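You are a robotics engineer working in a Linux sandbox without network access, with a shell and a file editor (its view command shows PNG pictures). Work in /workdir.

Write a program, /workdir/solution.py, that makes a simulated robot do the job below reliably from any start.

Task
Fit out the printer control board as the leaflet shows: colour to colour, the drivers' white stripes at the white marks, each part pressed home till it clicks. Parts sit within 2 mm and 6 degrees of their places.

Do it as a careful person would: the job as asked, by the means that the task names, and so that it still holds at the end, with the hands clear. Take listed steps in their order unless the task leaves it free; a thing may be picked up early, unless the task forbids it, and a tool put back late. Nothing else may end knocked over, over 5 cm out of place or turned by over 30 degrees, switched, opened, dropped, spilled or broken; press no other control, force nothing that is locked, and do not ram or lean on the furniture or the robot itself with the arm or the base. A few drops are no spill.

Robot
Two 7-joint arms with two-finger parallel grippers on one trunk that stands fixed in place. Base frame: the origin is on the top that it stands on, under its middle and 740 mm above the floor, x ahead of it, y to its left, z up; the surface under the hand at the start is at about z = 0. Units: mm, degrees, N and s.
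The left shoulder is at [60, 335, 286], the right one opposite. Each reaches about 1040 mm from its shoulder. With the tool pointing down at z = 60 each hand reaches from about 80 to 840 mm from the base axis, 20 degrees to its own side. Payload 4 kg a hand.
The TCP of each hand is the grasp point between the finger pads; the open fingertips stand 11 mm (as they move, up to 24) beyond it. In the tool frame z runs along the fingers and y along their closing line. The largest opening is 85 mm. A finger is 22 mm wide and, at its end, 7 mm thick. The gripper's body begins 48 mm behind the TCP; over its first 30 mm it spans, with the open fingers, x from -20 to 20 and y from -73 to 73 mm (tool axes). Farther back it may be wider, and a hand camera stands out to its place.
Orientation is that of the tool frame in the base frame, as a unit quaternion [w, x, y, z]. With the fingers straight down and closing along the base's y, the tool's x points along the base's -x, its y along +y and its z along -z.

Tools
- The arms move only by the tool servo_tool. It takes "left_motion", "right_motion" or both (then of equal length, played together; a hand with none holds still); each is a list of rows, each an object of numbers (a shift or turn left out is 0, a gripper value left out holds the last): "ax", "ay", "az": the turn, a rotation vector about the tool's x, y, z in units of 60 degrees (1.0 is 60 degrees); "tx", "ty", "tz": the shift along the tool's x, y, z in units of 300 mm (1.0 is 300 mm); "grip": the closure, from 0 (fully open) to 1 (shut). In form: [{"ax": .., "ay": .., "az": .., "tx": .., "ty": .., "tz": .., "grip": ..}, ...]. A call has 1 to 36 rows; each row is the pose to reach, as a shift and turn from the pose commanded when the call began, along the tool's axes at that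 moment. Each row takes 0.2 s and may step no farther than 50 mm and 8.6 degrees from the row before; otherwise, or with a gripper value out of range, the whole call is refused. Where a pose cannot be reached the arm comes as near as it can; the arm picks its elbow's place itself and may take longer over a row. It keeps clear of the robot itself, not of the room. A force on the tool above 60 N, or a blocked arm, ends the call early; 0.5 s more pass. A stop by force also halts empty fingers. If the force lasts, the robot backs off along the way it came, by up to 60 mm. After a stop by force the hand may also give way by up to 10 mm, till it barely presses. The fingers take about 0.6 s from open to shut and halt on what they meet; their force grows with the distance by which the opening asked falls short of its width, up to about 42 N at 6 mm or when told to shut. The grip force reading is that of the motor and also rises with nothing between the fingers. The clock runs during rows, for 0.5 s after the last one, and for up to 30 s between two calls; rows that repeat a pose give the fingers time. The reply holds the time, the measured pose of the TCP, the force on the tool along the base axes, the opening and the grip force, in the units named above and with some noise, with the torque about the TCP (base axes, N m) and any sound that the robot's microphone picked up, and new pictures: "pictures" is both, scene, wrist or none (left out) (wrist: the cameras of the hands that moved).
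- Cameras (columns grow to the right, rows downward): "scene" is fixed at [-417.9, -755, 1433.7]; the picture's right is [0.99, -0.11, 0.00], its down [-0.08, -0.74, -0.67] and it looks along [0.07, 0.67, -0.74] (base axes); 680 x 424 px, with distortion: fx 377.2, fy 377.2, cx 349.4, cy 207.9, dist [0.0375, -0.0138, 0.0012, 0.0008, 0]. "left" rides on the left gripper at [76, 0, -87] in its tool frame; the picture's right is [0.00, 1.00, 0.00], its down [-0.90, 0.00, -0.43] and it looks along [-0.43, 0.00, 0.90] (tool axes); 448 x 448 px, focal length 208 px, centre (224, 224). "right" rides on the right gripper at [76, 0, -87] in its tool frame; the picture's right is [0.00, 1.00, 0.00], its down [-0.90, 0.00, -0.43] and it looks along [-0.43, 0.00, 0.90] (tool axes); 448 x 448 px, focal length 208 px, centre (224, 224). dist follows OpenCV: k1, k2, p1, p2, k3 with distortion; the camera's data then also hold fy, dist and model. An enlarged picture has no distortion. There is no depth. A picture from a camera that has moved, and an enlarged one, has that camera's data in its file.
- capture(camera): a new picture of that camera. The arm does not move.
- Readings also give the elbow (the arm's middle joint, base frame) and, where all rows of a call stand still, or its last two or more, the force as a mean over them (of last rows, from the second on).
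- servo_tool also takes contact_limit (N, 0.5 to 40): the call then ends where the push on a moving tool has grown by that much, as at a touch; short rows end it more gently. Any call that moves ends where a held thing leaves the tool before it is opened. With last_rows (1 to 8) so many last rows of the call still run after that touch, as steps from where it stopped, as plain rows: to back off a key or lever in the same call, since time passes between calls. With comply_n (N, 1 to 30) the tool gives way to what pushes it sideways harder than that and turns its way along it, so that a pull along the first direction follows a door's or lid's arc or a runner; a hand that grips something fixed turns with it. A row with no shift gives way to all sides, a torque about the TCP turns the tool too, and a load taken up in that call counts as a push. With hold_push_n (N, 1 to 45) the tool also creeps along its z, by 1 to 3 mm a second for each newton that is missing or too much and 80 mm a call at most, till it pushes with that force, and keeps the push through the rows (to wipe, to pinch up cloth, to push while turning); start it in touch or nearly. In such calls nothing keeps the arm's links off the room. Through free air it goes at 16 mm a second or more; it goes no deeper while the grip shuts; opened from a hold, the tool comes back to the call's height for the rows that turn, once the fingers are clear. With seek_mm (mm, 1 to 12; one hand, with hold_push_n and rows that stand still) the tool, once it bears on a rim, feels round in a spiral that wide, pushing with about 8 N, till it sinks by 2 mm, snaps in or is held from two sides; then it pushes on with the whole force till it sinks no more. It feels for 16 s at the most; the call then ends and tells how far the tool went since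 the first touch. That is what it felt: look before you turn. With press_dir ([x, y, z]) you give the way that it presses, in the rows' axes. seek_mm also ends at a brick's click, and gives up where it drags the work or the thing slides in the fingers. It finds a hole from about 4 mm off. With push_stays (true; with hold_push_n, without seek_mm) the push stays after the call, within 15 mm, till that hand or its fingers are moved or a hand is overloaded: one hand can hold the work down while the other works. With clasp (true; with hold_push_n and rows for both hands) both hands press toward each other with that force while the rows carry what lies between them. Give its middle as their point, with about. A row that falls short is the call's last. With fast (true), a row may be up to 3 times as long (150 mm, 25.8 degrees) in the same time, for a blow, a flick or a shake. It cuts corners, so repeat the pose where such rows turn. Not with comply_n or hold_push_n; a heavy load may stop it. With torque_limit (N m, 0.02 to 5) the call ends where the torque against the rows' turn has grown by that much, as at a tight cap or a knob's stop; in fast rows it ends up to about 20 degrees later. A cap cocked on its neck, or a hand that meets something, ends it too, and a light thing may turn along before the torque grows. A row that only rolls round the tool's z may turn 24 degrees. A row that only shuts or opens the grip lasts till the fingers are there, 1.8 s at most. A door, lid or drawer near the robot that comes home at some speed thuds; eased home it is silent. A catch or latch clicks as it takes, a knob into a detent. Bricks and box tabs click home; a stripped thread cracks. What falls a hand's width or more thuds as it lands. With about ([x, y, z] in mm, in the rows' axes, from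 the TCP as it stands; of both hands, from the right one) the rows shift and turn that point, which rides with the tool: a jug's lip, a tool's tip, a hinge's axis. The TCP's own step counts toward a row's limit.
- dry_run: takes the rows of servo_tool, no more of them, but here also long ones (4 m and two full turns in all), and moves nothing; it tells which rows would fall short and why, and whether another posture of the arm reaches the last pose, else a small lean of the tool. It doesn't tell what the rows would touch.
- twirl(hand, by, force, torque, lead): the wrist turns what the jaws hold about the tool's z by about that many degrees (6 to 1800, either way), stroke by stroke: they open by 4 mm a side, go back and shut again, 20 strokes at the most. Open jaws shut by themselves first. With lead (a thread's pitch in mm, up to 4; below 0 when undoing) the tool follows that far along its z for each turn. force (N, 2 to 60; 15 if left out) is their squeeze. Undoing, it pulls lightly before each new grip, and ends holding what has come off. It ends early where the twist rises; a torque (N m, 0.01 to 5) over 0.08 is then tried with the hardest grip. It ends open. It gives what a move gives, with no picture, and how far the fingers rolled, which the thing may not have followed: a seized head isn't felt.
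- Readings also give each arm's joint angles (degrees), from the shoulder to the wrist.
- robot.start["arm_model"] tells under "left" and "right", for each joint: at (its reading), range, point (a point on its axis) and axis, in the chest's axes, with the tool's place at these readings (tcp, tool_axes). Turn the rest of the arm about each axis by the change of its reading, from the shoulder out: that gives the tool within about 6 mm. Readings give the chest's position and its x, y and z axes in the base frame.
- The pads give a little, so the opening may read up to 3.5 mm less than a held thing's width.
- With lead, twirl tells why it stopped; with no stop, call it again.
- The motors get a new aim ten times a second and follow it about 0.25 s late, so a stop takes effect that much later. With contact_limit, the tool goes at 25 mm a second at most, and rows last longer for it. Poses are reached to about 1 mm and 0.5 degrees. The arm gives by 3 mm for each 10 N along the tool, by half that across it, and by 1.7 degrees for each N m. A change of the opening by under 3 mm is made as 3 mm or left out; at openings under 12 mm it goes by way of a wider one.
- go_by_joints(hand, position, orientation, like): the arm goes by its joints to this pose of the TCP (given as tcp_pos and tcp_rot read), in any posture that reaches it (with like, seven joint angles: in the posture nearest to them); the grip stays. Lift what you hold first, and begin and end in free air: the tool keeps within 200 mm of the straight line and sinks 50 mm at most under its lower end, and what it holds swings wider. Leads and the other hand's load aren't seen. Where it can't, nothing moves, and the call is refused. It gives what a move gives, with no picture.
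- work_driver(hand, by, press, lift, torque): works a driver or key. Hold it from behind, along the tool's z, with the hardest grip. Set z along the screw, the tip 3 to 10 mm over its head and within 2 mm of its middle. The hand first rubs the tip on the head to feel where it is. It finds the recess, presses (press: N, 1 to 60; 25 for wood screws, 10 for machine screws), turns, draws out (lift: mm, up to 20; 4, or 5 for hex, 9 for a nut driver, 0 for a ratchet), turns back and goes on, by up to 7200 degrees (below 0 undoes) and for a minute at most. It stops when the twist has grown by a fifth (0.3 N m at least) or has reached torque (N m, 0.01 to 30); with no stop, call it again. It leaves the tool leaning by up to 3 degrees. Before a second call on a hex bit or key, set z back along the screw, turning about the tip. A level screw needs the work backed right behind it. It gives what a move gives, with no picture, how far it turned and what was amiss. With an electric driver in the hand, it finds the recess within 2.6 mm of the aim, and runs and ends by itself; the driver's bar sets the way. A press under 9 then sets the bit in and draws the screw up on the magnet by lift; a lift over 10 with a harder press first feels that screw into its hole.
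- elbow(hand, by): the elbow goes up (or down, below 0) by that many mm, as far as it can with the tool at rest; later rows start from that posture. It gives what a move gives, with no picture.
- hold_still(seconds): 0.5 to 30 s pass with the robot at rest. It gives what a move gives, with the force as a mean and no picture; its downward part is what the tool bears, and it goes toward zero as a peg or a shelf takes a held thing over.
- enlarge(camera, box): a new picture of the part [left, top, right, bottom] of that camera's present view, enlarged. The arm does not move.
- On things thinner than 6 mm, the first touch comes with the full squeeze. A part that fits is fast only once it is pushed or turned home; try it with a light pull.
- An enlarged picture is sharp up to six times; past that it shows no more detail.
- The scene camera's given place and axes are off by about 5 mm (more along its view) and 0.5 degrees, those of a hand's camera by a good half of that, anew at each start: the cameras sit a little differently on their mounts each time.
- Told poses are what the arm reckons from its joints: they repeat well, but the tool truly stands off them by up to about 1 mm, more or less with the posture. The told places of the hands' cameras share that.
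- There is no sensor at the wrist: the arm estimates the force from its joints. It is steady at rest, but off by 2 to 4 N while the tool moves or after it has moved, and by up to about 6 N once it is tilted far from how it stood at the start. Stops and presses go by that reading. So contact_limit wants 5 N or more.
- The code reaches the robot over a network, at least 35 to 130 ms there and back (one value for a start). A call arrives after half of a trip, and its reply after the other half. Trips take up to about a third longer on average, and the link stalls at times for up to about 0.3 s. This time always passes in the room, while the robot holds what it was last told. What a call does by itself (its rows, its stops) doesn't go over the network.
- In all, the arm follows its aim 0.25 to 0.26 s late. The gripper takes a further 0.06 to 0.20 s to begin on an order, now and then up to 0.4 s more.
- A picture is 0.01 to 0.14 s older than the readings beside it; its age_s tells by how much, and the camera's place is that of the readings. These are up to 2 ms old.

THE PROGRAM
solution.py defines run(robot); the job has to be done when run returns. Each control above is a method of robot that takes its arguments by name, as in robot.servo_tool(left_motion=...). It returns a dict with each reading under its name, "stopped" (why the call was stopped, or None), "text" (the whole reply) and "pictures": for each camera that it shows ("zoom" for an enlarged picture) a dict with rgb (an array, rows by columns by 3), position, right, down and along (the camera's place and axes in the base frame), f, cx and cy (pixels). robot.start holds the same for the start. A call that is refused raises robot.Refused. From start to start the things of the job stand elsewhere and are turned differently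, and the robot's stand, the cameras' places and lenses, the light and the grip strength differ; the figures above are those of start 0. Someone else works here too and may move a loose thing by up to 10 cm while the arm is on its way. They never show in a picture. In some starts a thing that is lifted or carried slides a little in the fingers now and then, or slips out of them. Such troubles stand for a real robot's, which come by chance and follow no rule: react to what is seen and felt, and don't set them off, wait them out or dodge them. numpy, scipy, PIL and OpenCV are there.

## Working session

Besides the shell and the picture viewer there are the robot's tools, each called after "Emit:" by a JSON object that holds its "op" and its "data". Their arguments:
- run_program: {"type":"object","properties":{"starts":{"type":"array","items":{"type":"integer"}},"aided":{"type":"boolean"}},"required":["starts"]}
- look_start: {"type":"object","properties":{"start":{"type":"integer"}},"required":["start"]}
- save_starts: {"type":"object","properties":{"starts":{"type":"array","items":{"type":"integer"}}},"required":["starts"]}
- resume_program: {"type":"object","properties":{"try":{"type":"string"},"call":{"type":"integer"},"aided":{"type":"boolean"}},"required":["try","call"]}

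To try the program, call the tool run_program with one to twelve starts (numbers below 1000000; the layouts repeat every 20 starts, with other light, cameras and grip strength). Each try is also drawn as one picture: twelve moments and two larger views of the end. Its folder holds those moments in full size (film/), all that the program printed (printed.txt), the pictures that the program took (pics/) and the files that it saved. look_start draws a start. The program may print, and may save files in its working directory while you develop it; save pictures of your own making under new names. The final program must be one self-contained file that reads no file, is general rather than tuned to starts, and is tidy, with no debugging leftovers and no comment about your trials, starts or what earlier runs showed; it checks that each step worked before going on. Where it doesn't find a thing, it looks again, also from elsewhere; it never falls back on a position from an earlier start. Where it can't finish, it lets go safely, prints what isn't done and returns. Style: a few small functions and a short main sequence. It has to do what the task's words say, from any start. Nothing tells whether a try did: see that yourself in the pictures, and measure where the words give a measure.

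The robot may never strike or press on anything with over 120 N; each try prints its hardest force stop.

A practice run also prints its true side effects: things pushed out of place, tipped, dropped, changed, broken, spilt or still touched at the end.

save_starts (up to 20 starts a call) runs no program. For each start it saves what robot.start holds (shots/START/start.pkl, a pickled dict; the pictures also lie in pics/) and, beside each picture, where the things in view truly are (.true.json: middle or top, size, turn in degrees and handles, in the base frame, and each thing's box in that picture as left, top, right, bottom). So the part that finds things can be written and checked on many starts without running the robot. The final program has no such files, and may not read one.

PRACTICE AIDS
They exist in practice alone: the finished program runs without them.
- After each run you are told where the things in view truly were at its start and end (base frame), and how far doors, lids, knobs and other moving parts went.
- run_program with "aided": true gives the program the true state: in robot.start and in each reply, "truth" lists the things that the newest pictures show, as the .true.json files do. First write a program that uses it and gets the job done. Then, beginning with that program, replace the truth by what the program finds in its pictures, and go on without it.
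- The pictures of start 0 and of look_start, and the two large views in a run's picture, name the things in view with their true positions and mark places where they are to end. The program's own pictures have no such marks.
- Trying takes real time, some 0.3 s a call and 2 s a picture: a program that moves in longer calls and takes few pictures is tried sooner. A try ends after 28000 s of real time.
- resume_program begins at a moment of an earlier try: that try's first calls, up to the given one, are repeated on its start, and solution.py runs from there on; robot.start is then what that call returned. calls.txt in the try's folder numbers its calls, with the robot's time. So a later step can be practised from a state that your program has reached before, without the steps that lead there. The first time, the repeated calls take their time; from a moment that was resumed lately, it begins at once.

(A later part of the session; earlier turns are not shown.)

```bash
cd /workdir; cat src/e_arm.py src/f_grasp.py
```

```text
# ---------------------------------------------------------------- arms

DOWN = pose(turn=(0, 180, 0))
MOUNT = pose((76.35, 0, -87), (0, -25.5, 0)) @ pose(turn=(0, 0, 90))
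TABLE_CLEAR = 68


class Setback(Exception):
    """A step did not work; the caller looks again and retries."""


def tool_pose(at, yaw, lean=(0, 0, 0)):
    """The tool pointing down, leaned (about y: above 0 lifts the camera), then turned about the vertical."""
    return pose(at, (0, 0, yaw)) @ pose(turn=lean) @ DOWN


def yaw_of(T):
    """The turn of tool poses about the vertical."""
    return np.degrees(np.arctan2(-T[..., 1, 0] - T[..., 0, 1], T[..., 1, 1] - T[..., 0, 0]))


def lean_of(T):
    return np.degrees(np.arccos(np.clip(-T[..., 2, 2], -1, 1)))


def tip_length(width):
    """How far the fingertips stand beyond the TCP."""
    return np.interp(width, [0, 12, 17, 25, 34, 51, 68, 85], [24.1, 24.5, 24.4, 24, 23.2, 20.8, 16.8, 11])


def hand_boxes(width):
    """The hand as boxes in the tool frame; the first four are the fingers."""
    t, w = tip_length(width), width / 2
    boxes = []
    for s in (-1, 1):
        boxes += [[(-11, s * w, t - 38), (11, s * (w + 7), t)], [(-8, s * (w + 7), t - 44), (8, s * (w + 14), t - 6)]]
    for s in (-1, 1):
        boxes += [[(-16, s * w, t - 58), (16, s * (w + 28), t - 39)], [(-19, s * w / 2, t - 76), (19, s * (w + 42), t - 58)]]
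    boxes += [[(-20, -73, -110), (20, 73, -48)], [(-55, -40, -150), (40, 40, -86)], [(40, -16, -130), (102, 16, -83)],
              [(40, -46, -185), (85, 46, -135)], [(-48, -48, -360), (48, 48, -150)]]
    return np.sort(np.array(boxes, float), axis=1)


def clearance(boxes, T, bodies, shifts=np.zeros((1, 3))):
    """For each shift of the boxes at pose T, their least gap (below 0: overlap) to the bodies, up to 10 mm."""
    least = np.full(len(shifts), 10.0)
    mid, half = boxes.mean(1), (boxes[:, 1] - boxes[:, 0]) / 2
    for others, B in bodies:
        rel = inv(B) @ T
        A = rel[:3, :3].T
        crossed = (A[:, None, [1, 2, 0]] * np.eye(3)[:, [2, 0, 1]] - A[:, None, [2, 0, 1]] * np.eye(3)[:, [1, 2, 0]]).reshape(9, 3)
        axes = unit(np.vstack([np.eye(3), A, crossed[np.linalg.norm(crossed, axis=1) > 0.05]])).T
        apart = (apply(rel, mid) @ axes)[:, None] - others.mean(1) @ axes
        span = (half @ np.abs(A @ axes))[:, None] + (others[:, 1] - others[:, 0]) / 2 @ np.abs(axes)
        moves = shifts @ B[:3, :3] @ axes
        near = (np.abs(apart) - span - np.abs(moves).max(0)).max(2) < 10
        if near.any():
            least = np.minimum(least, (np.abs(apart[near] + moves[:, None]) - span[near]).max(2).min(1))
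    return least


def between(stations, step, turn):
    """Poses along stations given as (x, y, z, yaw, lean vector), at most step and turn apart."""
    poses = []
    for a, b in zip(stations, stations[1:]):
        d = b - a
        count = int(np.ceil(max(np.linalg.norm(d[:3]) / step, np.linalg.norm(d[3:]) / turn, 1e-6)))
        poses += [tool_pose(s[:3], s[3], s[4:]) for s in a + d * np.arange(1, count + 1)[:, None] / count]
    return poses


def station(T):
    return np.r_[T[:3, 3], yaw_of(T), turn_of(pose(turn=(0, 0, -yaw_of(T))) @ T @ DOWN)]


class Arm:
    """One arm with its hand and camera."""

    def __init__(self, robot, side, scenery):
        self.robot, self.side, self.scenery = robot, side, scenery
        start = robot.start
        points = np.array(start["arm_model"][side]["point"]) + start["chest position"]
        self.shoulder = points[1]
        self.upper, self.fore = np.linalg.norm(points[3] - points[1]), np.linalg.norm(points[5] - points[3])
        self.hand = np.linalg.norm(np.array(start["arm_model"][side]["tcp"]) + start["chest position"] - points[5])
        self.mirror = 1 if start["arm_model"][side]["axis"][0][2] > 0 else -1
        self.columns = [(self.shoulder[:2], 190), (self.shoulder[:2] * [1, -1], 190), (np.array(start["chest position"][:2]), 130)]
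        self.sag = 0.0  # how far the fingertips truly stand below their told height
        self.grasp = self.held = None  # what the hand holds, and its pose in the tool's frame
        self.parked = False
        self.clicks = 0  # parts heard to snap in, less those heard to pop out
        self.read(start)
        self.aim = self.home = self.tool
        self.mount = MOUNT
        self.lens = start["pictures"][side]
        self.white = table_white(self.lens["rgb"])

    def read(self, reply):
        w, x, y, z = reply[self.side + "_tcp_rot"]
        self.tool = pose(reply[self.side + "_tcp_pos"], Rotation.from_quat([x, y, z, w]).as_rotvec(degrees=True))
        self.tool[2, 3] -= self.sag
        self.width = reply[self.side + "_grip_width"]
        self.force = np.array(reply[self.side + "_wrist_force"])
        self.joints = np.array(reply[self.side + "_joint angles"])
        self.elbow = np.array(reply[self.side + "_elbow"])
        self.reply = reply
        self.clicks += sum(1 if sound == "snap" else -1 for sound in re.findall(r"snap|\bpop", str(reply.get("heard", ""))))

    def rows(self, poses):
        rows, last = [], np.zeros(3)
        for T in poses:
            step = inv(self.aim) @ T
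            turn = turn_of(step)
            turn = min((turn, turn - 360 * unit(turn)), key=lambda option: np.linalg.norm(option - last))
            rows.append(dict(zip(("tx", "ty", "tz", "ax", "ay", "az"), map(float, np.r_[step[:3, 3] / 300, turn / 60]))))
            last = turn
        return rows

    def send(self, poses, opening=None, **options):
        rows = self.rows(poses)
        if opening is not None:
            rows = [dict(row, grip=float(np.clip(1 - opening / 85, 0, 1))) for row in rows]
        self.read(self.robot.servo_tool(**{self.side + "_motion": rows}, **options))
        self.aim = self.tool if self.reply["stopped"] else poses[-1]

    def play(self, poses, opening=None, **options):
        """Run the tool through these poses in free air; True if nothing stopped it."""
        for i in range(0, len(poses), 20):
            length = gap(self.aim, poses[i:i + 20][-1])[0]
            self.send(poses[i:i + 20], opening, **options)
            distance, angle = gap(self.aim, self.tool)
            error = np.r_[(self.tool - self.aim)[:3, 3], turn_of(self.tool @ inv(self.aim))]
            self.aim = nudged(self.aim, error if distance > 1 or angle > 1 else error / 4, self.aim[:3, 3])
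            if self.reply["stopped"] or distance > 3 + 0.012 * length or angle > 2:
                return False
        return True

    def move(self, T, step=40.0, settle=0, **options):
        """Go straight to a pose near by."""
        a, b = station(self.aim), station(T)
        b[3] = a[3] + wrap(b[3] - a[3])
        return self.play(between([a, b], step, 8) + [T] * settle, **options)

    def grip(self, opening):
        self.send([self.aim], opening)

    def check_hold(self):
        if self.width < self.grasp.width - 6:
            part, self.grasp = self.grasp.part, None
            part.lose(self.tool[:3, 3])
            raise Setback(f"the {part.name} slipped out")

    def boxes(self):
        """The hand and what it holds."""
        if not self.grasp:
            return hand_boxes(self.width)
        points = apply(self.held, corners(self.grasp.part.shape.boxes))
        return np.concatenate([hand_boxes(self.grasp.width), [[points.min(0), points.max(0)]]])

    def wrist(self, T):
        """From the shoulder to the wrist."""
        return T[..., :3, 3] - self.hand * T[..., :3, 2] - self.shoulder

    def highest_elbow(self, T):
        d, ahead = np.linalg.norm(self.wrist(T), axis=-1, keepdims=True), unit(self.wrist(T))
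        along = (d * d + self.upper ** 2 - self.fore ** 2) / (2 * d)
        return along * ahead + np.sqrt(np.maximum(self.upper ** 2 - along ** 2, 0)) * unit(UP - ahead[..., 2:] * ahead)

    def strain(self, T):
        """0 where the arm reaches these poses with ease, 1 and more where it cannot."""
        d = np.linalg.norm(self.wrist(T), axis=-1)
        bend = np.degrees(np.arccos(np.clip((unit(self.wrist(T) - self.highest_elbow(T)) * T[..., :3, 2]).sum(-1), -1, 1)))
        crowding = [room - np.linalg.norm(T[..., :2, :] @ point - column, axis=-1) for column, room in self.columns
                    for point in ((0, 0, 0, 1), (0, 0, -150, 1), (0, 0, -300, 1), (60, 0, -110, 1))]
        return np.max([0 * d, (300 - d) / 45, (d - 660) / 55, (bend - 90) / 22, np.max(crowding, axis=0) / 60], axis=0)

    def winding(self, T):
        """The tool's yaw from the arm's own heading; the last joint allows about 0 to 360 degrees of it."""
        return (yaw_of(T) - np.degrees(np.arctan2(self.wrist(T)[..., 1], self.wrist(T)[..., 0]))) % 360

    def awkwardness(self, T):
        lean, strain = lean_of(T), self.strain(T)
        cost = (lean / 50) ** 2 + 1.5 * strain + np.maximum(0, np.abs(self.winding(T) - 180) - 140) / 80
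        return np.where((lean > 63) | (strain > 1), np.inf, cost)

    def shortfall(self, poses):
        """Why the arm could not run through these poses, or None."""
        return self.robot.dry_run(**{self.side + "_motion": self.rows(poses[:36])}).get(self.side + " hand would fall short")

    def reaches(self, T):
        why = self.shortfall([T])
        return not why or "another posture of the arm reaches" in why

    def over(self, T, extra=0):
        """The pose T, raised till the hand and its load are higher than all on the trays and the board."""
        return shifted(T, max(0, TABLE_CLEAR + extra - apply(T, corners(self.boxes()))[:, 2].min()) * UP)

    def routes(self, T, bodies):
        """Ways to T that rise over the things on the table, cross and come down."""
        a, b = station(self.aim), station(T)
        short = wrap(b[3] - a[3])
        wound = self.mirror * self.joints[6] - wrap(self.winding(self.aim) + short - self.winding(T))
        turns = sorted((short, short - np.sign(short) * 360), key=lambda turn: max(abs(wound + turn), 172))
        for extra, upright, turn in itertools.product((0, 70, 150), (False, True), turns):
            b[3] = a[3] + turn
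            a2, b2 = a.copy(), b.copy()
            a2[2], b2[2] = self.over(self.aim, extra)[2, 3], self.over(T, extra)[2, 3]
            a3, b3 = (s * [1, 1, 1, 1, 0, 0, 0] for s in (a2, b2))
            cross = [a2, a3, b3, b2] if upright else [a2, b2]
            if all(clearance(self.boxes(), P, bodies)[0] > 8 for P in between(cross, 40, 15)):
                yield [a] + cross + [b.copy()]

    def travel(self, T, bodies, opening=None):
        """Go to T without touching the bodies, from a posture with the elbow well up."""
        if self.parked or (self.elbow - self.shoulder - self.highest_elbow(self.tool))[2] < -110:
            self.change_posture(T)
        for fresh in (False, True):
            for stations in itertools.islice(self.routes(T, bodies), 8):
                if not self.shortfall(between(stations, 150, 35)):
                    if self.play(between(stations, 42, 8) + [T], opening=opening) and (gap(T, self.tool)[0] < 1 or self.move(T)):
                        return
                    raise Setback(f"the {self.side} arm was stopped on its way")
            if not fresh:
                self.change_posture(T)
        raise Setback(f"the {self.side} arm finds no way")

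    def heading(self, T):
        x, y, _ = T[:3, 3] - self.shoulder
        return np.degrees(np.arctan2(y, x))

    def swing(self, heading, distance, height, winding):
        """High over the table, go by the joints into the plain elbow-up posture; True if that worked."""
        self.move(shifted(self.aim, (0, 0, max(0, 230 - self.aim[2, 3]))))
        goal = tool_pose(apply(pose((*self.shoulder[:2], 0), (0, 0, heading)), (distance, 0, height)), heading + winding)
        like = [self.mirror * heading, 20, 0, 95, 0, 65, self.mirror * np.clip(winding - 180, -170, 170)]
        x, y, z, w = Rotation.from_matrix(goal[:3, :3]).as_quat().tolist()
        try:
            self.read(self.robot.go_by_joints(hand=self.side, position=goal[:3, 3].tolist(), orientation=[w, x, y, z],
                                              like=np.array(like).tolist()))
        except self.robot.Refused:
            return False
        self.aim, self.parked = self.tool, False
        return not self.reply["stopped"]

    def change_posture(self, T):
        self.swing(self.heading(T), np.clip(np.linalg.norm((T[:3, 3] - self.shoulder)[:2]), 330, 480), 260, self.winding(T))

    def park(self, bodies):
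        """Wait high up near the own shoulder, a little outward of where the hand stood at the start."""
        heading = self.heading(self.home) + 40 * np.sign(self.shoulder[1])
        at = apply(pose((*self.shoulder[:2], 0), (0, 0, heading)), (250, 0, 450))
        if np.linalg.norm(at - self.tool[:3, 3]) > 20 and not self.swing(heading, 250, 450, 180):
            self.travel(tool_pose(at, heading + 180), bodies)
        self.parked = True

    def viewpoint(self, target, distance, yaw, lean=0, above=10):
        """The tool pose that shows the target from that distance, so many degrees above the picture's middle."""
        T = tool_pose((0, 0, 0), yaw, (0, lean, 0))
        a = np.radians(above)
        return shifted(T, target - apply(T @ self.mount, distance * np.array([0, -np.sin(a), np.cos(a)])))

    def view(self, picture):
        """A view from the present pose; the picture's axes tell the tool's turn more finely than the readings."""
        axes = Rotation.from_matrix(np.array([picture[k] for k in ("right", "down", "along")]).T).as_matrix()
        self.tool = self.tool.copy()
        self.tool[:3, :3] = axes @ MOUNT[:3, :3].T
        return View(picture, self.tool @ self.mount, self.white, [(self.boxes()[:9], self.tool)] + self.scenery)

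    def wide(self):
        return self.view(self.robot.capture(camera=self.side)["pictures"][self.side])

    def zoom(self, target, radius):
        """An enlarged picture of a ball around the target."""
        x, y, z = apply(inv(self.tool @ self.mount), target)
        size = np.array(np.shape(self.lens["rgb"])[1::-1])
        half = np.clip(self.lens["f"] * radius * np.linalg.norm([x, y, z]) / z ** 2, size[0] / 12, size.min() / 2.05)
        u, v = np.clip(self.lens["f"] * np.array([x, y]) / z + [self.lens["cx"], self.lens["cy"]], half, size - half)
        box = [float(b) for b in (u - half, v - half, u + half, v + half)]
        return self.view(self.robot.enlarge(camera=self.side, box=box)["pictures"]["zoom"])



# ---------------------------------------------------------------- choosing a grasp

# the ways in which a hand can face a part: the part's axis along which it closes, and the tool's turn in the part's frame
AXES, FACINGS = map(np.array, zip(*[(axis, pose(turn=np.eye(3)[axis] * angle) @ tool_pose((0, 0, 0), flip + 90 * (axis == 0)))
                                    for axis, angle, flip in itertools.product((0, 1), range(0, 360, 5), (0, 180))]))


class Grasp:
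    """How an arm holds a part (G: the tool in the part's frame) from a start pose to a goal: its seat, or a place to rest."""

    def __init__(self, arm, part, facing, start, goal, final, bodies):
        """Choose where the pads lie on the part, so that they hold much of it and touch nothing else."""
        self.arm, self.part, self.facing, self.start, self.goal, self.final = arm, part, facing, start, goal, final
        self.axis, R = AXES[facing], FACINGS[facing]
        self.width = np.ptp(part.body[:, self.axis])
        self.spare = max(0, part.travel - 3.5) * final  # the fingers may have to let go so much too early
        spots, worth = pad_spots(part, facing)

        def gaps(T, margin):
            return clearance(hand_sweep(self.width, self.width + 2 * margin), T @ R, bodies, spots @ T[:3, :3].T)

        options, near_goal = [], gaps(shifted(goal, self.spare * UP), 2.5)
        worth = worth + 0.15 * ((gaps(goal, 2.5) if self.spare else near_goal) > 0.4)
        for margin, price in ((5, 0), (2, 0.15)):
            at_start = gaps(start, margin)
            total = worth - price + 0.04 * (np.minimum(at_start, 2.5) + np.minimum(near_goal, 2.5))
            total[np.minimum(at_start, near_goal) < 0.2] = -np.inf
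            options.append((total.max(), np.argmax(total), margin, at_start[np.argmax(total)]))
        total, k, margin, room = max(options)
        self.G, self.opening, self.touch = shifted(R, spots[k]), self.width + 2 * margin, room < 1
        self.cost = 3 * (1.35 - total)


@functools.lru_cache(maxsize=300)
def pad_spots(part, facing):
    """Places of the TCP in the part's frame, and from 0 to 1 how well the pads hold the part from each."""
    axis, R, middle = AXES[facing], FACINGS[facing][:3, :3], part.body.mean(0)
    size = np.ptp(part.body, axis=0)
    face = np.insert(np.mgrid[-11:12:2, -11:12:2].reshape(2, -1).T / 24, axis, 0, axis=1) * size
    x, _, z = (face @ R).T
    pad_end, area = tip_length(size[axis]) - 1.5, size.prod() / size[axis]
    u, v = np.mgrid[-14:14.1:1, pad_end - z.min() - 15:pad_end - z.min():0.4].reshape(2, -1)
    held = area * (np.clip(11 - np.abs(x + u[:, None]), 0, 1) * np.clip(pad_end + 0.3 - z - v[:, None], 0, 1)).mean(1)
    enough = held > min(8, area / 3)
    return (middle - np.c_[u, 0 * u, v] @ R.T)[enough], (np.sqrt(np.minimum(held / min(area, 120), 1)) - 0.012 * np.abs(u))[enough]


def hand_sweep(width, opening):
    """The room that the hand takes between two openings, with a margin round all but the fingers."""
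    a, b = hand_boxes(width), hand_boxes(opening)
    boxes = np.stack([np.minimum(a[:, 0], b[:, 0]), np.maximum(a[:, 1], b[:, 1])], 1)
    boxes[4:] += [[-3], [3]]
    return boxes


def camera_slant(T):
    """How far from straight down the hand's camera looks at the fingertips."""
    return np.degrees(np.arccos(np.clip(-T[..., 2, :3] @ unit((0, 0, 22) - MOUNT[:3, 3]), -1, 1)))


def grasp_options(arms, part, start, goals, final, floor=0):
    """(least cost, effort, arm, facing, goal) for all ways that suit the arms, the most promising first."""
    options, tools = [], shifted(FACINGS, part.body.mean(0)) @ pose((0, 0, -20))
    for arm in arms:
        effort = arm.awkwardness(start @ tools) + 0.2 * arm.parked + np.where(np.isin(AXES, part.axes), 0.4 * (AXES != part.axes[0]), np.inf)
        effort += part.failures_like(arm, start @ tools)
        for goal in goals:
            both = effort + arm.awkwardness(goal @ tools) + final * (np.maximum(0, camera_slant(goal @ tools) - 36) / 25) ** 2
            options += [((both + floor)[k], both[k], arm, k, goal) for k in np.flatnonzero(both + floor < np.inf)]
    return sorted(options, key=lambda option: option[0])


def best_grasp(options, part, start, final, bodies, limit=np.inf):
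    """The cheapest grasp that costs less than the limit, or None."""
    best = None
    for least, effort, arm, facing, goal in options:
        if least >= limit:
            break
        grasp = Grasp(arm, part, facing, start, goal, final, bodies)
        grasp.cost += effort
        if grasp.cost < limit:
            best, limit = grasp, grasp.cost
    return best


def least_costs(part, T, bodies):
    """For each facing, what a grasp costs at the least for the part's lying there."""
    usable = (lean_of(T @ FACINGS) < 63) & np.isin(AXES, part.axes)
    return np.array([Grasp(None, part, k, T, T, False, bodies).cost - 0.1 if usable[k] else np.inf for k in range(len(AXES))])


def room_at(bodies, points, floor):
    """How far each point lies from the nearest corner of what stands higher than the floor."""
    taken = np.vstack([apply(T, corners(boxes)) for boxes, T in bodies])
    return KDTree(taken[taken[:, 2] > floor, :2]).query(points[:, :2])[0]


def free_spots(bench, part):
    """On each tray, two places that lie far from all else."""
    spots = []
    for _, T in bench.trays:
        grid = apply(T, [(x, y, 8) for x in range(-65, 66, 10) for y in range(-90, 91, 10)])
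        room = room_at(bench.bodies(part), grid, 9)
        for _ in range(2):
            spots.append(grid[np.argmax(np.minimum(room, 45) - 0.05 * np.linalg.norm(grid - T[:3, 3], axis=1))])
            room[np.linalg.norm(grid - spots[-1], axis=1) < 80] = 0
    return spots


def resting_places(bench, part):
    """Poses in which the part would lie firm and free on a tray, each with its least costs."""
    bodies, spots = bench.bodies(part), free_spots(bench, part)
    for rest in part.rests:
        points = apply(rest @ pose(-part.middle), corners(part.shape.boxes))
        low = points[:, 2].min()
        if np.ptp(points[points[:, 2] < low + 0.2, :2], axis=0).min() > 2.9:
            lying = pose(-low * UP) @ rest @ pose(-part.middle)
            floor = least_costs(part, lying, [TABLE])
            for spot, yaw in itertools.product(spots, range(0, 360, 30)):
                if clearance(part.shape.boxes, pose(spot + 3 * UP, (0, 0, yaw)) @ lying, bodies)[0] > 2.5:
                    yield pose(spot, (0, 0, yaw)) @ lying, floor


def plan(bench, part):
    """The best grasp, if any: straight to the seat, or else to a resting place from which the part is easier to fit."""
    arms, bodies, seats = bench.arms, bench.bodies(part), bench.seats(part)
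    best = best_grasp(grasp_options(arms, part, part.T, seats, True), part, part.T, True, bodies)
    limit = best.cost - 1.5 if best and not part.doubtful else np.inf
    if limit < 2:
        return best
    here, legs = least_costs(part, part.T, bodies), []
    for T, floor in resting_places(bench, part):
        there, onward = grasp_options(arms, part, part.T, [T], False, np.maximum(here, floor)), grasp_options(arms, part, T, seats, True, floor)
        unsolved = 14 - 2 * T[2, 2]
        legs += [(there, onward, onward[0][0] if onward else unsolved, unsolved, T)] if there else []
    for there, onward, least, unsolved, T in sorted(legs, key=lambda leg: leg[0][0][0] + leg[2])[:40]:
        first = best_grasp(there, part, part.T, False, bodies, limit - least)
        second = first and best_grasp(onward, part, T, True, bodies, limit - first.cost)
        if first and first.cost + (second.cost if second else unsolved) < limit:
            best, limit = first, first.cost + (second.cost if second else unsolved)
    return best


def fingertip_poses(point):
    """Tool poses, upright or leaning, that set the lowest of the shut fingertips on this point."""
    for yaw, lean in itertools.product(range(0, 360, 30), (0, -15, 15, -30, 30)):
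        yield tool_pose(point, yaw, (0, lean, 0)) @ pose((11 * np.sign(lean), 0, -tip_length(0)))


def presses(bench, part):
    """(arm, tool pose in the board's frame) for pressing on the part in its seat, the handiest first."""
    def effort(option):
        arm, T = option[0], bench.board @ option[1]
        cramped = clearance(hand_boxes(0), T, bench.bodies(part))[0] < 1.5
        return arm.awkwardness(T) + part.failures_like(arm, T) + arm.parked + lean_of(T) / 8 + gap(T, arm.tool)[1] / 200 + 9 * cramped

    return sorted(itertools.product(bench.arms, fingertip_poses(apply(part.seat, part.top * UP))), key=effort)


def drags(bench, part):
    """(arm, tool pose on top of the part, shift) for straight, free ways to more room, the best first."""
    bodies, heights = bench.bodies(part), apply(part.T, corners(part.shape.boxes))[:, 2]
    middle, options = apply(part.T, part.body.mean(0)), []
    hands = [(arm.awkwardness(T), arm, T) for arm in bench.arms for T in fingertip_poses((*middle[:2], heights.max()))]
    for heading in range(0, 360, 15):
        ahead = apply(pose(turn=(0, 0, heading)), (1, 0, 0))
        steps = np.arange(4, 73, 4)[:, None] * ahead
        free = clearance(part.shape.boxes, shifted(part.T, UP), bodies, steps) > 0
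        borne = clearance(np.zeros((1, 2, 3)), pose((*middle[:2], heights.min() - 2)), bodies, steps + 12 * ahead) < 0
        room = np.minimum(room_at(bodies, middle + steps, heights.min() + 1), 35) * np.cumprod(free & borne)
        k = np.argmax(room)
        options += [(effort + offset / 6 + k / 30 - room[k] / 8, arm, shifted(T, offset * ahead), steps[:k + 1])
                    for effort, arm, T in hands for offset in (0, 3, 6) if room[k] and effort < np.inf]
    for _, arm, T, steps in sorted(options, key=lambda option: option[0])[:2000]:
        if arm.strain(shifted(T, steps[-1])) < 1 and clearance(hand_boxes(0), T, bodies, np.vstack([0 * UP, steps])).min() > 1:
            yield arm, T, steps[-1]
```

```bash
cd /workdir; cat src/g_bench.py
```

```text
# ---------------------------------------------------------------- what stands on the bench

TABLE = (np.array([[(-1500, -1500, -400), (1500, 1500, 0.0)]]), np.eye(4))
SURROUNDS = 190  # how far round a place one look searches


class Bench:
    """The arms and all that is known of the things around them."""

    def __init__(self, robot):
        self.robot = robot
        self.board, self.trays, self.scenery, self.looked = None, [], [], []
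        self.arms = [Arm(robot, side, self.scenery) for side in ("left", "right")]
        self.parts = leaflet_parts()

    def part_pose(self, part):
        for arm in self.arms:
            if arm.grasp and arm.grasp.part is part:
                return arm.tool @ arm.held
        return shifted(self.board @ part.seat, part.proud * UP) if part.inserted else part.T

    def missing(self):
        return [part for part in self.parts if self.part_pose(part) is None]

    def clicked(self):
        """Is one part more fast on the board than the finished ones?"""
        return sum(arm.clicks for arm in self.arms) > sum(part.done for part in self.parts)

    def seats(self, part):
        return [self.board @ part.seat @ turn for turn in part.turns]

    def bodies(self, without=None):
        things = [(part.shape.boxes, self.part_pose(part)) for part in self.parts if part is not without]
        things += [(BOARD.boxes, self.board)] + [(shape.boxes, T) for shape, T in self.trays]
        return [TABLE] + self.scenery + [(boxes, T) for boxes, T in things if T is not None]

    def make_room(self, arm):
        self.arms[arm is self.arms[0]].park(self.bodies())

    def go(self, arm, T, opening=None):
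        self.make_room(arm)
        arm.travel(T, self.bodies(arm.grasp and arm.grasp.part), None if arm.grasp else opening)

    def go_look(self, arm, target, distance, leans, unlike=(), above=10):
        """Take the camera to look at a target, from a side unlike that of the given tool poses."""
        def merit(T):
            return min([gap(T, other)[1] for other in unlike] + [110]) / 25 - arm.awkwardness(T) - gap(T, arm.tool)[1] / 300

        self.make_room(arm)
        poses = [arm.viewpoint(target, distance, yaw, lean, above) for yaw in range(0, 360, 15) for lean in leans]
        poses = (T for T in sorted(poses, key=merit, reverse=True)
                 if merit(T) > -np.inf and clearance(hand_boxes(85), T, self.bodies())[0] > 9)
        for T in itertools.islice(poses, 12):
            if arm.reaches(T):
                return self.go(arm, T, 85)
        raise Setback(f"the {arm.side} arm finds no place to look from")

    def nearer_arm(self, point):
        return min(self.arms, key=lambda arm: abs(np.linalg.norm((point - arm.shoulder)[:2]) - 380))

    def blocked(self, view, without=None):
        """The view, knowing what stands in the way of a part (or, with none, of the board)."""
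        skipped = [TABLE[0]] + [BOARD.boxes] * (without is None)
        view.blockers = [body for body in self.bodies(without) if not any(body[0] is boxes for boxes in skipped)]
        return view

    def mask(self, view, part):
        """Two layers: the part's colour, and the pixels that count since no other known thing explains them."""
        known = view.paint(BOARD, self.board, colour=part.colour)
        for other in self.parts:
            T = self.part_pose(other)
            if other is not part and T is not None and view.pixel_size(T[:3, 3]) * view.f > other.radius:
                known |= view.paint(other.shape, T, colour="any")
        counts = view.clear * (1 - cv2.dilate(known, np.ones((5, 5))))
        return np.dstack([view.mask(part.colour) * counts, counts]).astype(np.float32)

    def likeness(self, part, T, view):
        return likeness(part, T, [view], [self.mask(view, part)])


def level(T, z=0):
    """The pose set upright at the height z."""
    return pose((*T[:2, 3], z), (0, 0, yaw_of(T @ DOWN)))


def look_for_board(bench, arm, places, rough=False):
    """Find the board afresh: from where the hand is, else from high over these places."""
    for place in [None] + places:
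        if place is not None:
            bench.go_look(arm, place, 400, (0, -15), [arm.tool])
        score, B = spot_board(arm.wide())
        if score > 0.25:
            bench.board = B
            if rough or sight_board(bench, arm, 20, np.arange(-6, 6.1, 1.5), (0,))[1] > 0.45:
                return
    raise Setback("the control board is not to be seen")


def sight_board(bench, arm, span, turns, depths):
    """Measure the whole board in one picture; gives its pose in the camera's frame and how well it matched."""
    view = bench.blocked(arm.zoom(apply(bench.board, (0, 0, PCB)), 100))
    B = search(BOARD, bench.board, view, span, turns, depths=depths)
    B = fit(BOARD, B, [view], (5, 5, 5, 2, 2, 2), reaches=(4, 3, 2, 2, 2))
    match = edge_match(BOARD, B, [view])
    if match > 0.45:
        bench.board = level(B)
    return inv(view.T) @ B, match


def track_board(bench, view, span):
    """Correct the board's pose by what this view shows of it; True if it matches."""
    B = fit(BOARD, search(BOARD, bench.board, bench.blocked(view), span), [view], (2, 2, 0.7, 0.05, 0.05, 0.5), level(bench.board))
    found = edge_match(BOARD, B, [view]) > 0.3
    if found:
        bench.board = B
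    return found


def track_trays(bench, view):
    """Correct the trays' poses by what this view shows of them."""
    for i, (shape, T) in enumerate(bench.trays):
        view.blockers = [body for body in bench.blocked(view).blockers if body[0] is not shape.boxes]
        found = fit(shape, T, [view], (1.5, 1.5, 0.05, 0.02, 0.02, 0.4), reaches=(7, 5, 3, 2))
        if edge_match(shape, found, [view]) > 0.35:
            bench.trays[i] = shape, found


def hand_eye(sightings, board):
    """The camera's mount and the board's pose that agree best with the board as seen from several tool poses."""
    marks = np.array([(x, y, 20) for x in (-50, 50) for y in (-50, 50)])

    def solution(x):
        return MOUNT @ pose(x[:3], x[3:6]), board @ pose(x[6:9], x[9:])

    def misses(x):
        mount, B = solution(x)
        seen = [apply(tool @ mount @ T, marks) - apply(B, marks) for tool, T in sightings]
        return np.r_[np.ravel(seen) / 0.5, x[:3] / [3, 3, 8], x[3:6] / 0.4, x[8] / 0.1, x[9:11] / 0.1]

    mount, board = solution(least_squares(misses, np.zeros(12), loss="soft_l1").x)
    return mount, level(board)


def calibrate(bench, arm):
    """Find how the camera sits on the hand and how high the fingertips truly are; gives wide views taken on the way."""
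    sightings, views, misses = [], [], 0
    while len(sightings) < 5:
        centre, distance = apply(bench.board, (0, 0, PCB)), (320, 320, 210, 210, 170)[len(sightings)]
        bench.go_look(arm, centre, distance, (-15, 0, 15), bench.looked[-3:])
        bench.looked.append(arm.tool)
        span, turns = (8, (0,)) if sightings else (20, np.arange(-6, 6.1, 1.5))
        seen, match = sight_board(bench, arm, span, turns, np.arange(-18, 19, 4.5))
        if match > 0.45:
            sightings.append((arm.tool, seen))
            views += [(arm.tool, arm.wide())] if distance > 200 else []
        elif misses < 6:
            look_for_board(bench, arm, [centre], rough=True)
            sightings, misses = [], misses + 1
        else:
            raise Setback("the control board cannot be measured")
    arm.mount, bench.board = hand_eye(sightings, bench.board)
    sag = feel_rim(bench, arm)
    arm.sag, arm.aim, arm.tool = arm.sag + sag, shifted(arm.aim, -sag * UP), shifted(arm.tool, -sag * UP)
    arm.mount, bench.board = hand_eye([(shifted(tool, -sag * UP), T) for tool, T in sightings], bench.board)
    for tool, view in views:
        view.T = shifted(tool, -sag * UP) @ arm.mount
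    return [view for _, view in views]


def feel_rim(bench, arm):
    """Touch the rim of the middle sockets with the shut fingers: how much higher than reckoned is it met?"""
    def touch():
        return min((bench.board @ tool_pose((0, 28, RIM + tip_length(0)), yaw) for yaw in (0, 180)), key=arm.awkwardness)

    bench.go(arm, shifted(touch(), 45 * UP), 0)
    board, there = bench.board, track_board(bench, arm.zoom(apply(bench.board, (0, 0, PCB)), 70), 3)
    bench.board = board
    if not there:
        raise Setback("the control board has moved")
    arm.move(shifted(touch(), 4 * UP), step=5, contact_limit=8)
    felt = not arm.move(shifted(touch(), -6 * UP), step=1, contact_limit=6)
    sag = (arm.tool - touch())[2, 3]
    arm.move(shifted(touch(), 45 * UP))
    return sag if felt and abs(sag) < 2.5 else 0.0


def survey(bench):
    """Find the board, calibrate both hands on it, and find the leaflet and the trays."""
    first = [arm.view(arm.lens) for arm in bench.arms]
    score, bench.board = max((spot_board(view) for view in first), key=lambda found: found[0])
    if score < 0.3:
        between_hands = sum(arm.home[:3, 3] for arm in bench.arms) * [0.4, 0.4, 0]
        bench.board = None
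        look_for_board(bench, bench.nearer_arm(between_hands), [between_hands + (0, y, 0) for y in (0, 0, 150, -150)], rough=True)
    views = [view for arm in bench.arms for view in persist(bench, 4, calibrate, arm)]
    for arm, view in zip(bench.arms, first):
        view.T = view.T @ inv(MOUNT) @ arm.mount
    for _ in range(4):
        leaflet, bench.trays = spot_leaflet(first + views), tell_trays(*spot_trays(first + views, bench.board[:3, 3]))
        if leaflet and len(bench.trays) == 2:
            break
        arm = bench.nearer_arm(bench.board[:3, 3])
        bench.go_look(arm, bench.board[:3, 3], 450, (-15, 0, 15), [arm.tool])
        views.append(arm.wide())
    bench.scenery += [leaflet] if leaflet else []
    identify(bench, [persist(bench, 3, look_around, apply(T, (0, 0, 12))) for _, T in bench.trays])


def look_around(bench, centre):
    """Look at a place from two sides, and closely at all unexplained colour; gives the place and the views by side."""
    arm, stations = bench.nearer_arm(centre), []
    for _ in range(2):
        bench.go_look(arm, centre, 270, (-20,), bench.looked[-2:], above=16)
        bench.looked.append(arm.tool)
        wide = arm.wide()
        forget_moved(bench, wide, centre)
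        wide.blockers = []
        stations.append([wide] + close_ups(bench, arm, wide, centre))
    renew_trays(bench, [views[0] for views in stations], centre)
    return centre, stations


def renew_trays(bench, views, centre):
    """Take a tray to have moved where these views show it clearly better at another place near by."""
    for found, (i, (shape, old)) in itertools.product(spot_trays(views, centre)[0], enumerate(bench.trays)):
        T = min((found, found @ pose(turn=(0, 0, 180))), key=lambda T: gap(T, old)[1])
        if gap(T, old)[0] < 150 and edge_match(shape, T, views) > max(0.45, edge_match(shape, old, views) + 0.2):
            bench.trays[i] = shape, T


def forget_moved(bench, view, centre):
    for part in bench.parts:
        if part.T is not None and np.linalg.norm(part.centre() - centre) < SURROUNDS and bench.blocked(view, part).shows(
                apply(part.T, part.body)).all():
            cover = Glimpse(view, bench.mask(view, part), part.centre(), part.radius).overlap(part.shape, part.T)[8:13, 8:13].max()
            if cover < 0.2 and edge_match(part.shape, search(part.shape, part.T, view, 4), [view]) < 0.45:
                part.lose(part.centre())


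def close_ups(bench, arm, wide, centre):
    zooms = []
    for part in {part.colour: part for part in bench.missing()}.values():
        radius = max(24, 1.3 * part.radius)
        blurred = cv2.GaussianBlur(bench.mask(wide, part)[..., 0], (0, 0), radius / 6 / wide.pixel_size(centre))
        points = wide.on_plane(cv2.connectedComponentsWithStats((blurred > 0.13).astype(np.uint8))[3][1:], 14)
        for point in points[wide.shows(points) & (np.linalg.norm(points - centre, axis=1) < SURROUNDS)][:8]:
            if not any(frames(zoom, point, radius) and zoom.pixel_size(point) < radius / 70 for zoom in zooms):
                zooms.append(arm.zoom(point, radius))
    return zooms


def frames(view, point, radius):
    return view.inside(view.project(point), radius / view.pixel_size(point))


def sightings_of(bench, part, turns, centre, stations):
    """(score, pose, part, views) for each spot of the part's colour that one look shows."""
    masks = {view: bench.mask(view, part) for views in stations for view in views}
    floors = [TABLE, (BOARD.boxes[:2], bench.board)] + [(shape.boxes[:1], T) for shape, T in bench.trays]
    for spot in colour_spots([[(v, masks[v][..., 0].copy()) for v in views] for views in stations], centre, SURROUNDS, part.radius):
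        views = [min((v for v in views if frames(v, spot, part.radius)), key=lambda v: v.pixel_size(spot), default=views[0])
                 for views in stations]
        yield *recognise(part, spot, views, [masks[view] for view in views], turns, floors), part, views


def identify(bench, looks):
    """Try each missing part at each spot of its colour, first as it would rest, then at any turn; the best matches win."""
    for turns, enough in ((resting_turns, 0.6), (any_turns, 0.54)):
        found = [seen for part in bench.missing() for look in looks for seen in sightings_of(bench, part, turns(part), *look)]
        for score, T, part, views in sorted(found, key=lambda seen: -seen[0]):
            if score > enough and part.T is None and all(
                    np.linalg.norm(apply(T, part.middle) - other.centre()) > 9 for other in bench.parts if other.T is not None):
                part.T = laid_down(bench, part, T, views)


def laid_down(bench, part, T, views):
    """The pose set square on its face and on the level that carries it, where it is near to that."""
    centre, face = apply(T, part.middle), np.round(T[2, :3])
    if np.abs(face).sum() != 1 or face @ T[2, :3] < np.cos(np.radians(6)):
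        return T
    T = nudged(T, np.r_[0, 0, 0, np.degrees(np.cross(T[:3, :3] @ face, UP))], centre)
    holders = [apply(B, box.mean(0)) for shape, B in bench.trays if shape is TRAYS[1] for box in shape.boxes[1:]]
    in_holder = any(np.linalg.norm((holder - centre)[:2]) < 3 for holder in holders)
    drop = np.array([HOLDER - part.travel] if in_holder else [0, 8, PCB]) - apply(T, corners(part.shape.boxes))[:, 2].min()
    if np.abs(drop).min() > 2.5:
        return T
    return fit(part.shape, shifted(T, min(drop, key=abs) * UP), views, (2, 2, 0.02, 0.02, 0.02, 3))


def find_part(bench, part):
    """Look where the part was last, then at the trays and the board, then round about."""
    places = [] if part.last_seen is None else [part.last_seen]
    places += [apply(T, (0, 0, 12)) for T in [T for _, T in bench.trays] + [bench.board]]
    around = [places[0] + (x, y, 0) for x, y in ((0, 200), (0, -200), (-100, 0))]
    for place in places[:1] + places + around:
        try:
            identify(bench, [look_around(bench, place)])
        except Setback:
            continue
        if part.T is not None:
            return
    raise Setback(f"the {part.name} is not to be seen")
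```

```bash
cd /workdir; cat src/h_work.py
```

```text
# ---------------------------------------------------------------- handling the parts

FIRM_PUSH, HARD_PUSH = 28, 53  # N: with the part in the fingers; with the fingertips on top of it


def look_down(bench, arm, point, yaw, radius, opening):
    """An enlarged picture of a point from close above it, with the hand turned to this yaw if it can be."""
    T = arm.over(tool_pose(point, yaw))
    bench.make_room(arm)
    if arm.awkwardness(T) < np.inf and clearance(hand_boxes(opening), T, bench.bodies())[0] > 8 and arm.reaches(T):
        bench.go(arm, T, opening)
    else:
        bench.go_look(arm, point, 175, (-15, 0, 15))
    return arm.zoom(point, radius)


def locate(bench, part, T, view, span):
    """The part's pose in this view, near T and at that height, and how well its edges match."""
    view = bench.blocked(view, part)
    found = search(part.shape, T, view, span, np.arange(-2, 3) * 35 / part.radius)
    found = shifted(found, view.on_plane(view.project(apply(found, part.middle)), apply(T, part.middle)[2]) - apply(found, part.middle))
    found = fit(part.shape, found, [view], (2, 2, 0.05, 0.05, 0.05, 4))
    return found, edge_match(part.shape, found, [view])


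def wrong_way_round(bench, part, T, view):
    """Does the picture show the part turned by half a turn, where that matters?"""
    return len(part.turns) == 1 and bench.likeness(part, T @ pose(turn=(0, 0, 180)), view) > bench.likeness(part, T, view) + 0.04


def confirm(bench, grasp):
    """Look at the part once more with the hand that is to take it, and set the grasp by that picture."""
    arm, part = grasp.arm, grasp.part
    view = look_down(bench, arm, part.centre(), yaw_of(part.T @ grasp.G), part.radius + 22, grasp.opening)
    T, match = locate(bench, part, part.T, view, 8)
    if match < 0.35 or bench.likeness(part, T, view) < 0.42:
        part.lose(part.centre())
        raise Setback(f"the {part.name} is not where it was")
    if wrong_way_round(bench, part, T, view):
        part.T = T @ pose(turn=(0, 0, 180))
        raise Setback(f"the {part.name} lies the other way round")
    part.T = T
    track_trays(bench, view)
    grasp = Grasp(arm, part, grasp.facing, T, grasp.goal, grasp.final, bench.bodies(part))
    if grasp.cost == np.inf:
        raise Setback(f"the fingers have no room at the {part.name}")
    return grasp


def lower(arm, T, beyond=0):
    """Go down to T, or so far beyond it, till something is touched; gives the height left over T."""
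    for limit in (6, 9):
        if (arm.aim - T)[2, 3] > 9:
            arm.move(shifted(T, 7 * UP), step=5, contact_limit=limit + 3)
        if (arm.aim - T)[2, 3] < 9:
            arm.move(shifted(T, -beyond * UP), step=1.5, settle=1, contact_limit=limit)
        if (arm.tool - T)[2, 3] < 1.5 or limit == 9:
            return (arm.tool - T)[2, 3]
        arm.move(shifted(arm.aim, 3 * UP))


def rise(arm):
    arm.move(shifted(arm.aim, 12 * UP), step=6)
    arm.move(arm.over(arm.aim), step=20)


def pick(bench, grasp):
    """Take the part and lift it clear."""
    arm, part, T = grasp.arm, grasp.part, grasp.start @ grasp.G
    bench.go(arm, arm.over(T), grasp.opening)
    if abs(arm.width - grasp.opening) > 1.5:
        arm.grip(grasp.opening)
    height = lower(arm, T, 2 * grasp.touch)
    if height < 1.5:
        if grasp.touch or arm.reply["stopped"]:
            arm.move(shifted(arm.aim, ((T - arm.aim)[2, 3] + max(height + 1.2, 0.3)) * UP), settle=1)
        arm.grip(0)
        if -4 < arm.width - grasp.width < 1.5:
            arm.grasp, arm.held = grasp, inv(shifted(T, (arm.tool - T)[2, 3] * UP)) @ grasp.start
            part.T = None
            return rise(arm)
        arm.grip(grasp.opening)
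    rise(arm)
    raise Setback(f"the fingers missed the {part.name}")


def release(arm):
    """Ease off the push, open the fingers a little and rise."""
    grasp, arm.grasp = arm.grasp, None
    arm.move(shifted(arm.tool, -0.8 * UP), step=2, settle=1)
    arm.grip(grasp.width + 5)
    rise(arm)


def set_down(bench, arm, T):
    """Lay the held part down at this pose and let go."""
    part, tool = arm.grasp.part, T @ arm.grasp.G
    bench.go(arm, arm.over(tool))
    lower(arm, tool, 3)
    arm.check_hold()
    part.T, part.last_seen = T, apply(T, part.middle)
    if part.doubtful:
        part.lose(part.last_seen)
    release(arm)


def track_held(arm, view):
    """Measure the part in the fingers; it is taken to have slid only where the picture clearly says so."""
    part = arm.grasp.part
    ray, across = unit(apply(arm.tool @ arm.held, part.middle) - view.T[:3, 3]), arm.tool[:3, 1]
    axes = np.linalg.qr(np.c_[across, ray, np.cross(across, ray)])[0]

    def best(slides):
        """Of the slides (out of the fingers, round the pads, unlikeliness) the one that matches best, refined."""
        poses = [(arm.tool @ pose((0, 0, out), (0, turn, 0)) @ arm.held, price) for out, turn, price in slides]
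        poses.sort(key=lambda tried: tried[1] - edge_match(part.shape, tried[0], [view]))
        poses = [(fit(part.shape, T, [view], (0.5, 0.3, 1, 2, 0.7, 0.7), axes=axes, reaches=(3, 2, 2)), price) for T, price in poses[:3]]
        return max(((edge_match(part.shape, T, [view]) - price, inv(arm.tool) @ T) for T, price in poses), key=lambda found: found[0])

    match, held = max(best([(0, 0, 0)]), best([(out, 0, 0.1) for out in np.arange(-3, 9.1, 0.33)]), key=lambda found: found[0])
    if match > 0.2 and (held - arm.held)[2, 3] > 1.6:
        held = best([(out, turn, (out - 3) ** 2 / 50 + turn ** 2 / 300) for out in range(1, 8) for turn in range(-8, 9)])[1]
    if match > 0.2:
        arm.held = held


def hang_lower(arm, by):
    """The held part was felt to hang so much lower than believed; of such poses take the one that suits a picture."""
    part, ahead = arm.grasp.part, unit(np.cross(arm.tool[:3, 1], UP))
    T = arm.tool @ pose((0, 0, -by / arm.tool[2, 2])) @ arm.held
    view = arm.zoom(apply(T, part.middle), max(48, 1.2 * part.radius))
    x = max(np.arange(-4, 4.1, 0.25), key=lambda x: edge_match(part.shape, shifted(T, x * ahead), [view]) - abs(x) / 40)
    arm.held = inv(arm.tool) @ shifted(T, x * ahead)


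def take_aim(bench, arm, span):
    """Measure the held part and the board in one picture; True if the board is about where it was."""
    part = arm.grasp.part
    arm.check_hold()
    view = arm.zoom((apply(arm.tool @ arm.held, part.middle) + apply(bench.board @ part.seat, part.middle)) / 2, max(48, 1.2 * part.radius))
    track_held(arm, view)
    return track_board(bench, view, span)


def push(bench, arm, rest, limit, depth):
    """Press straight down, yielding sideways, till the part clicks, the force is reached or the tool has sunk so deep."""
    floor = arm.tool[2, 3] - depth
    for _ in range(40):
        force = arm.force - rest
        if bench.clicked() or force[2] > limit or arm.tool[2, 3] < floor:
            return
        arm.send([shifted(arm.aim, (*np.clip(0.2 * force[:2], -1, 1), -np.clip((limit - force[2]) / 4, 1, 2.5)))] * 2)
        if arm.reply["stopped"]:
            return


def hover(bench, arm, seat):
    """Bring the held part over its seat (given in the board's frame), wherever the board now stands."""
    for _ in range(4):
        if arm.awkwardness(bench.board @ seat @ inv(arm.held)) == np.inf:
            break
        bench.go(arm, arm.over(bench.board @ seat @ inv(arm.held)))
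        if not take_aim(bench, arm, 8):
            look_for_board(bench, arm, [bench.board[:3, 3]] * 3)
        elif gap(arm.tool, arm.over(bench.board @ seat @ inv(arm.held)))[0] < 12:
            return
    raise Setback(f"the {arm.grasp.part.name} cannot be brought to its place")


def insert(bench, arm, seat):
    """Set the held part into its seat and push it in."""
    grasp, part = arm.grasp, arm.grasp.part

    def at(height):
        return shifted(bench.board @ seat, height * UP) @ inv(arm.held)

    hover(bench, arm, seat)
    for tries, (x, y) in enumerate(((0, 0), (0, 0), (0.9, 0), (-0.9, 0), (0, 0.9), (0, -0.9))):
        if clearance(hand_sweep(grasp.width, grasp.width + 4), at(grasp.spare + 1.5), bench.bodies(part))[0] < 0:
            raise Setback(f"the fingers have no room at the place of the {part.name}")
        if lower(arm, at(part.travel + 4)) > 1.5:
            arm.move(shifted(arm.aim, 4 * UP))
        if not take_aim(bench, arm, 2.5):
            hover(bench, arm, seat)
            lower(arm, at(part.travel + 4))
        offset = np.r_[unit(arm.tool[:2, 1]) @ [[y, -x], [x, y]], 0]
        arm.move(shifted(at(part.travel + 2), offset), settle=1, contact_limit=10)
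        rest = arm.force
        arm.move(shifted(at(-1.5), offset), step=1.5, contact_limit=7)
        push(bench, arm, rest, 11 + 3 * tries, part.travel + 3)
        arm.check_hold()
        height = (arm.tool - at(0))[2, 3]
        if height < max(part.travel, 3):
            push(bench, arm, rest, FIRM_PUSH, max(height, 0) + 1)
            height = (arm.tool - at(0))[2, 3]
        if bench.clicked() or -4 < height < (part.travel - 2.2 if part.travel else 3):
            part.inserted, part.proud = True, max(0, height)
            return release(arm)
        if height < 0:
            break
        arm.move(at(height + 4), step=4)
        if height > part.travel + 1.2:
            hang_lower(arm, min(height - max(part.travel, 1.5), 6))
    rise(arm)
    raise Setback(f"the {part.name} does not go in")


def check_seat(bench, arm, part, yaw):
    """Look whether the part stands in its place, the right way round; if not, it counts as loose again."""
    part.proud *= not bench.clicked()
    view = look_down(bench, arm, apply(bench.board @ part.seat, part.middle), yaw, part.radius + 30, 0)
    if not track_board(bench, view, 4):
        look_for_board(bench, arm, [bench.board[:3, 3]] * 3)
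        raise Setback("the control board has moved")
    seat = bench.part_pose(part)
    T, match = (seat, 1) if bench.clicked() else locate(bench, part, seat, view, 3)
    distance, angle = gap(T, seat)
    if match < 0.3:
        part.lose(seat[:3, 3])
    elif wrong_way_round(bench, part, T, view):
        part.inserted, part.T = False, T @ pose(turn=(0, 0, 180))
    elif distance > 2.5 + 0.4 * part.proud or angle > 6:
        part.unseat(T)
    if not part.inserted:
        raise Setback(f"the {part.name} is not in its place")


def press_home(bench, part):
    """Press on the part with the shut fingertips till it clicks."""
    arm, on_top = presses(bench, part)[0]
    part.failures.append((arm, bench.board @ on_top))
    check_seat(bench, arm, part, yaw_of(bench.board @ on_top))
    T = bench.board @ on_top
    bench.go(arm, arm.over(T), 0)
    rest = arm.force
    if lower(arm, shifted(T, (part.proud + 3) * UP), part.proud + 5) < 1.5:
        push(bench, arm, rest, HARD_PUSH, part.proud + 5)
    part.proud = np.clip((arm.tool - T)[2, 3], 0, part.travel + 2)
    arm.move(shifted(T, 15 * UP), step=6)
    rise(arm)


def carry(bench, grasp):
    """Take the part and bring it to the grasp's goal; where that fails, lay it back."""
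    arm, part, seat = grasp.arm, grasp.part, inv(bench.board) @ grasp.goal
    part.failures.append((arm, grasp.start @ grasp.G))
    bench.make_room(arm)
    if not (arm.reaches(grasp.start @ grasp.G) and arm.reaches(grasp.goal @ grasp.G)):
        raise Setback(f"the {arm.side} arm does not reach the {part.name}")
    grasp = confirm(bench, grasp)
    try:
        pick(bench, grasp)
        insert(bench, arm, seat) if grasp.final else set_down(bench, arm, grasp.goal)
        part.failures.pop()
    finally:
        let_go(bench, arm)


def let_go(bench, arm):
    """Whatever the hand still holds goes back to where it was taken."""
    for _ in range(3):
        with contextlib.suppress(Setback, bench.robot.Refused):
            if arm.grasp:
                arm.check_hold()
                arm.grasp.part.doubtful = True
                set_down(bench, arm, arm.grasp.start)
    if arm.grasp:
        lower(arm, shifted(arm.aim, -arm.aim[2, 3] * UP))
        arm.grasp.part.lose(arm.tool[:3, 3])
        release(arm)


def drag_clear(bench, part):
    """Where the fingers have no room round a part, draw it under the shut fingertips to where it lies freer."""
    for arm, T, way in drags(bench, part):
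        if arm.reaches(T):
            bench.go(arm, arm.over(T), 0)
            if lower(arm, T, 3) < 3:
                arm.move(shifted(arm.aim, way), step=3, hold_push_n=5, press_dir=(-T[2, :3]).tolist())
            part.lose(part.centre() + way)
            return rise(arm)
    raise Setback(f"there is no way to take the {part.name}")


def advance(bench, part):
    """Take the part one step further, from wherever it now is."""
    arm = next((arm for arm in bench.arms if not arm.parked), bench.arms[0])
    if not part.inserted:
        if part.T is None:
            find_part(bench, part)
        grasp = plan(bench, part)
        part.stuck += not grasp
        if grasp:
            carry(bench, grasp)
        elif part.stuck % 2:
            part.lose(part.centre())
        else:
            drag_clear(bench, part)
    elif bench.clicked():
        check_seat(bench, arm, part, yaw_of(arm.tool))
        part.done = True
    else:
        press_home(bench, part)
        part.presses += 1
        if not bench.clicked() and part.presses % 2 == 0:
            part.unseat(shifted(bench.board @ part.seat, part.proud * UP))


def fit_part(bench, part):
    for _ in range(20):
        with contextlib.suppress(Setback, bench.robot.Refused):
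            advance(bench, part)
        if part.done:
            return
    raise Setback(f"the {part.name} could not be fitted")


def persist(bench, tries, step, *arguments):
    """Run a step, again after each setback."""
    for left in reversed(range(tries)):
        try:
            return step(bench, *arguments)
        except Setback:
            if not left:
                raise


def run(robot):
    bench = Bench(robot)
    try:
        survey(bench)
        for part in bench.parts:
            fit_part(bench, part)
    except (Setback, robot.Refused) as setback:
        print(f"Stopped: {setback}. Not fitted:", ", ".join(part.name for part in bench.parts if not part.done))
    for arm in bench.arms:
        try:
            arm.park(bench.bodies())
        except (Setback, robot.Refused):
            rise(arm)
```

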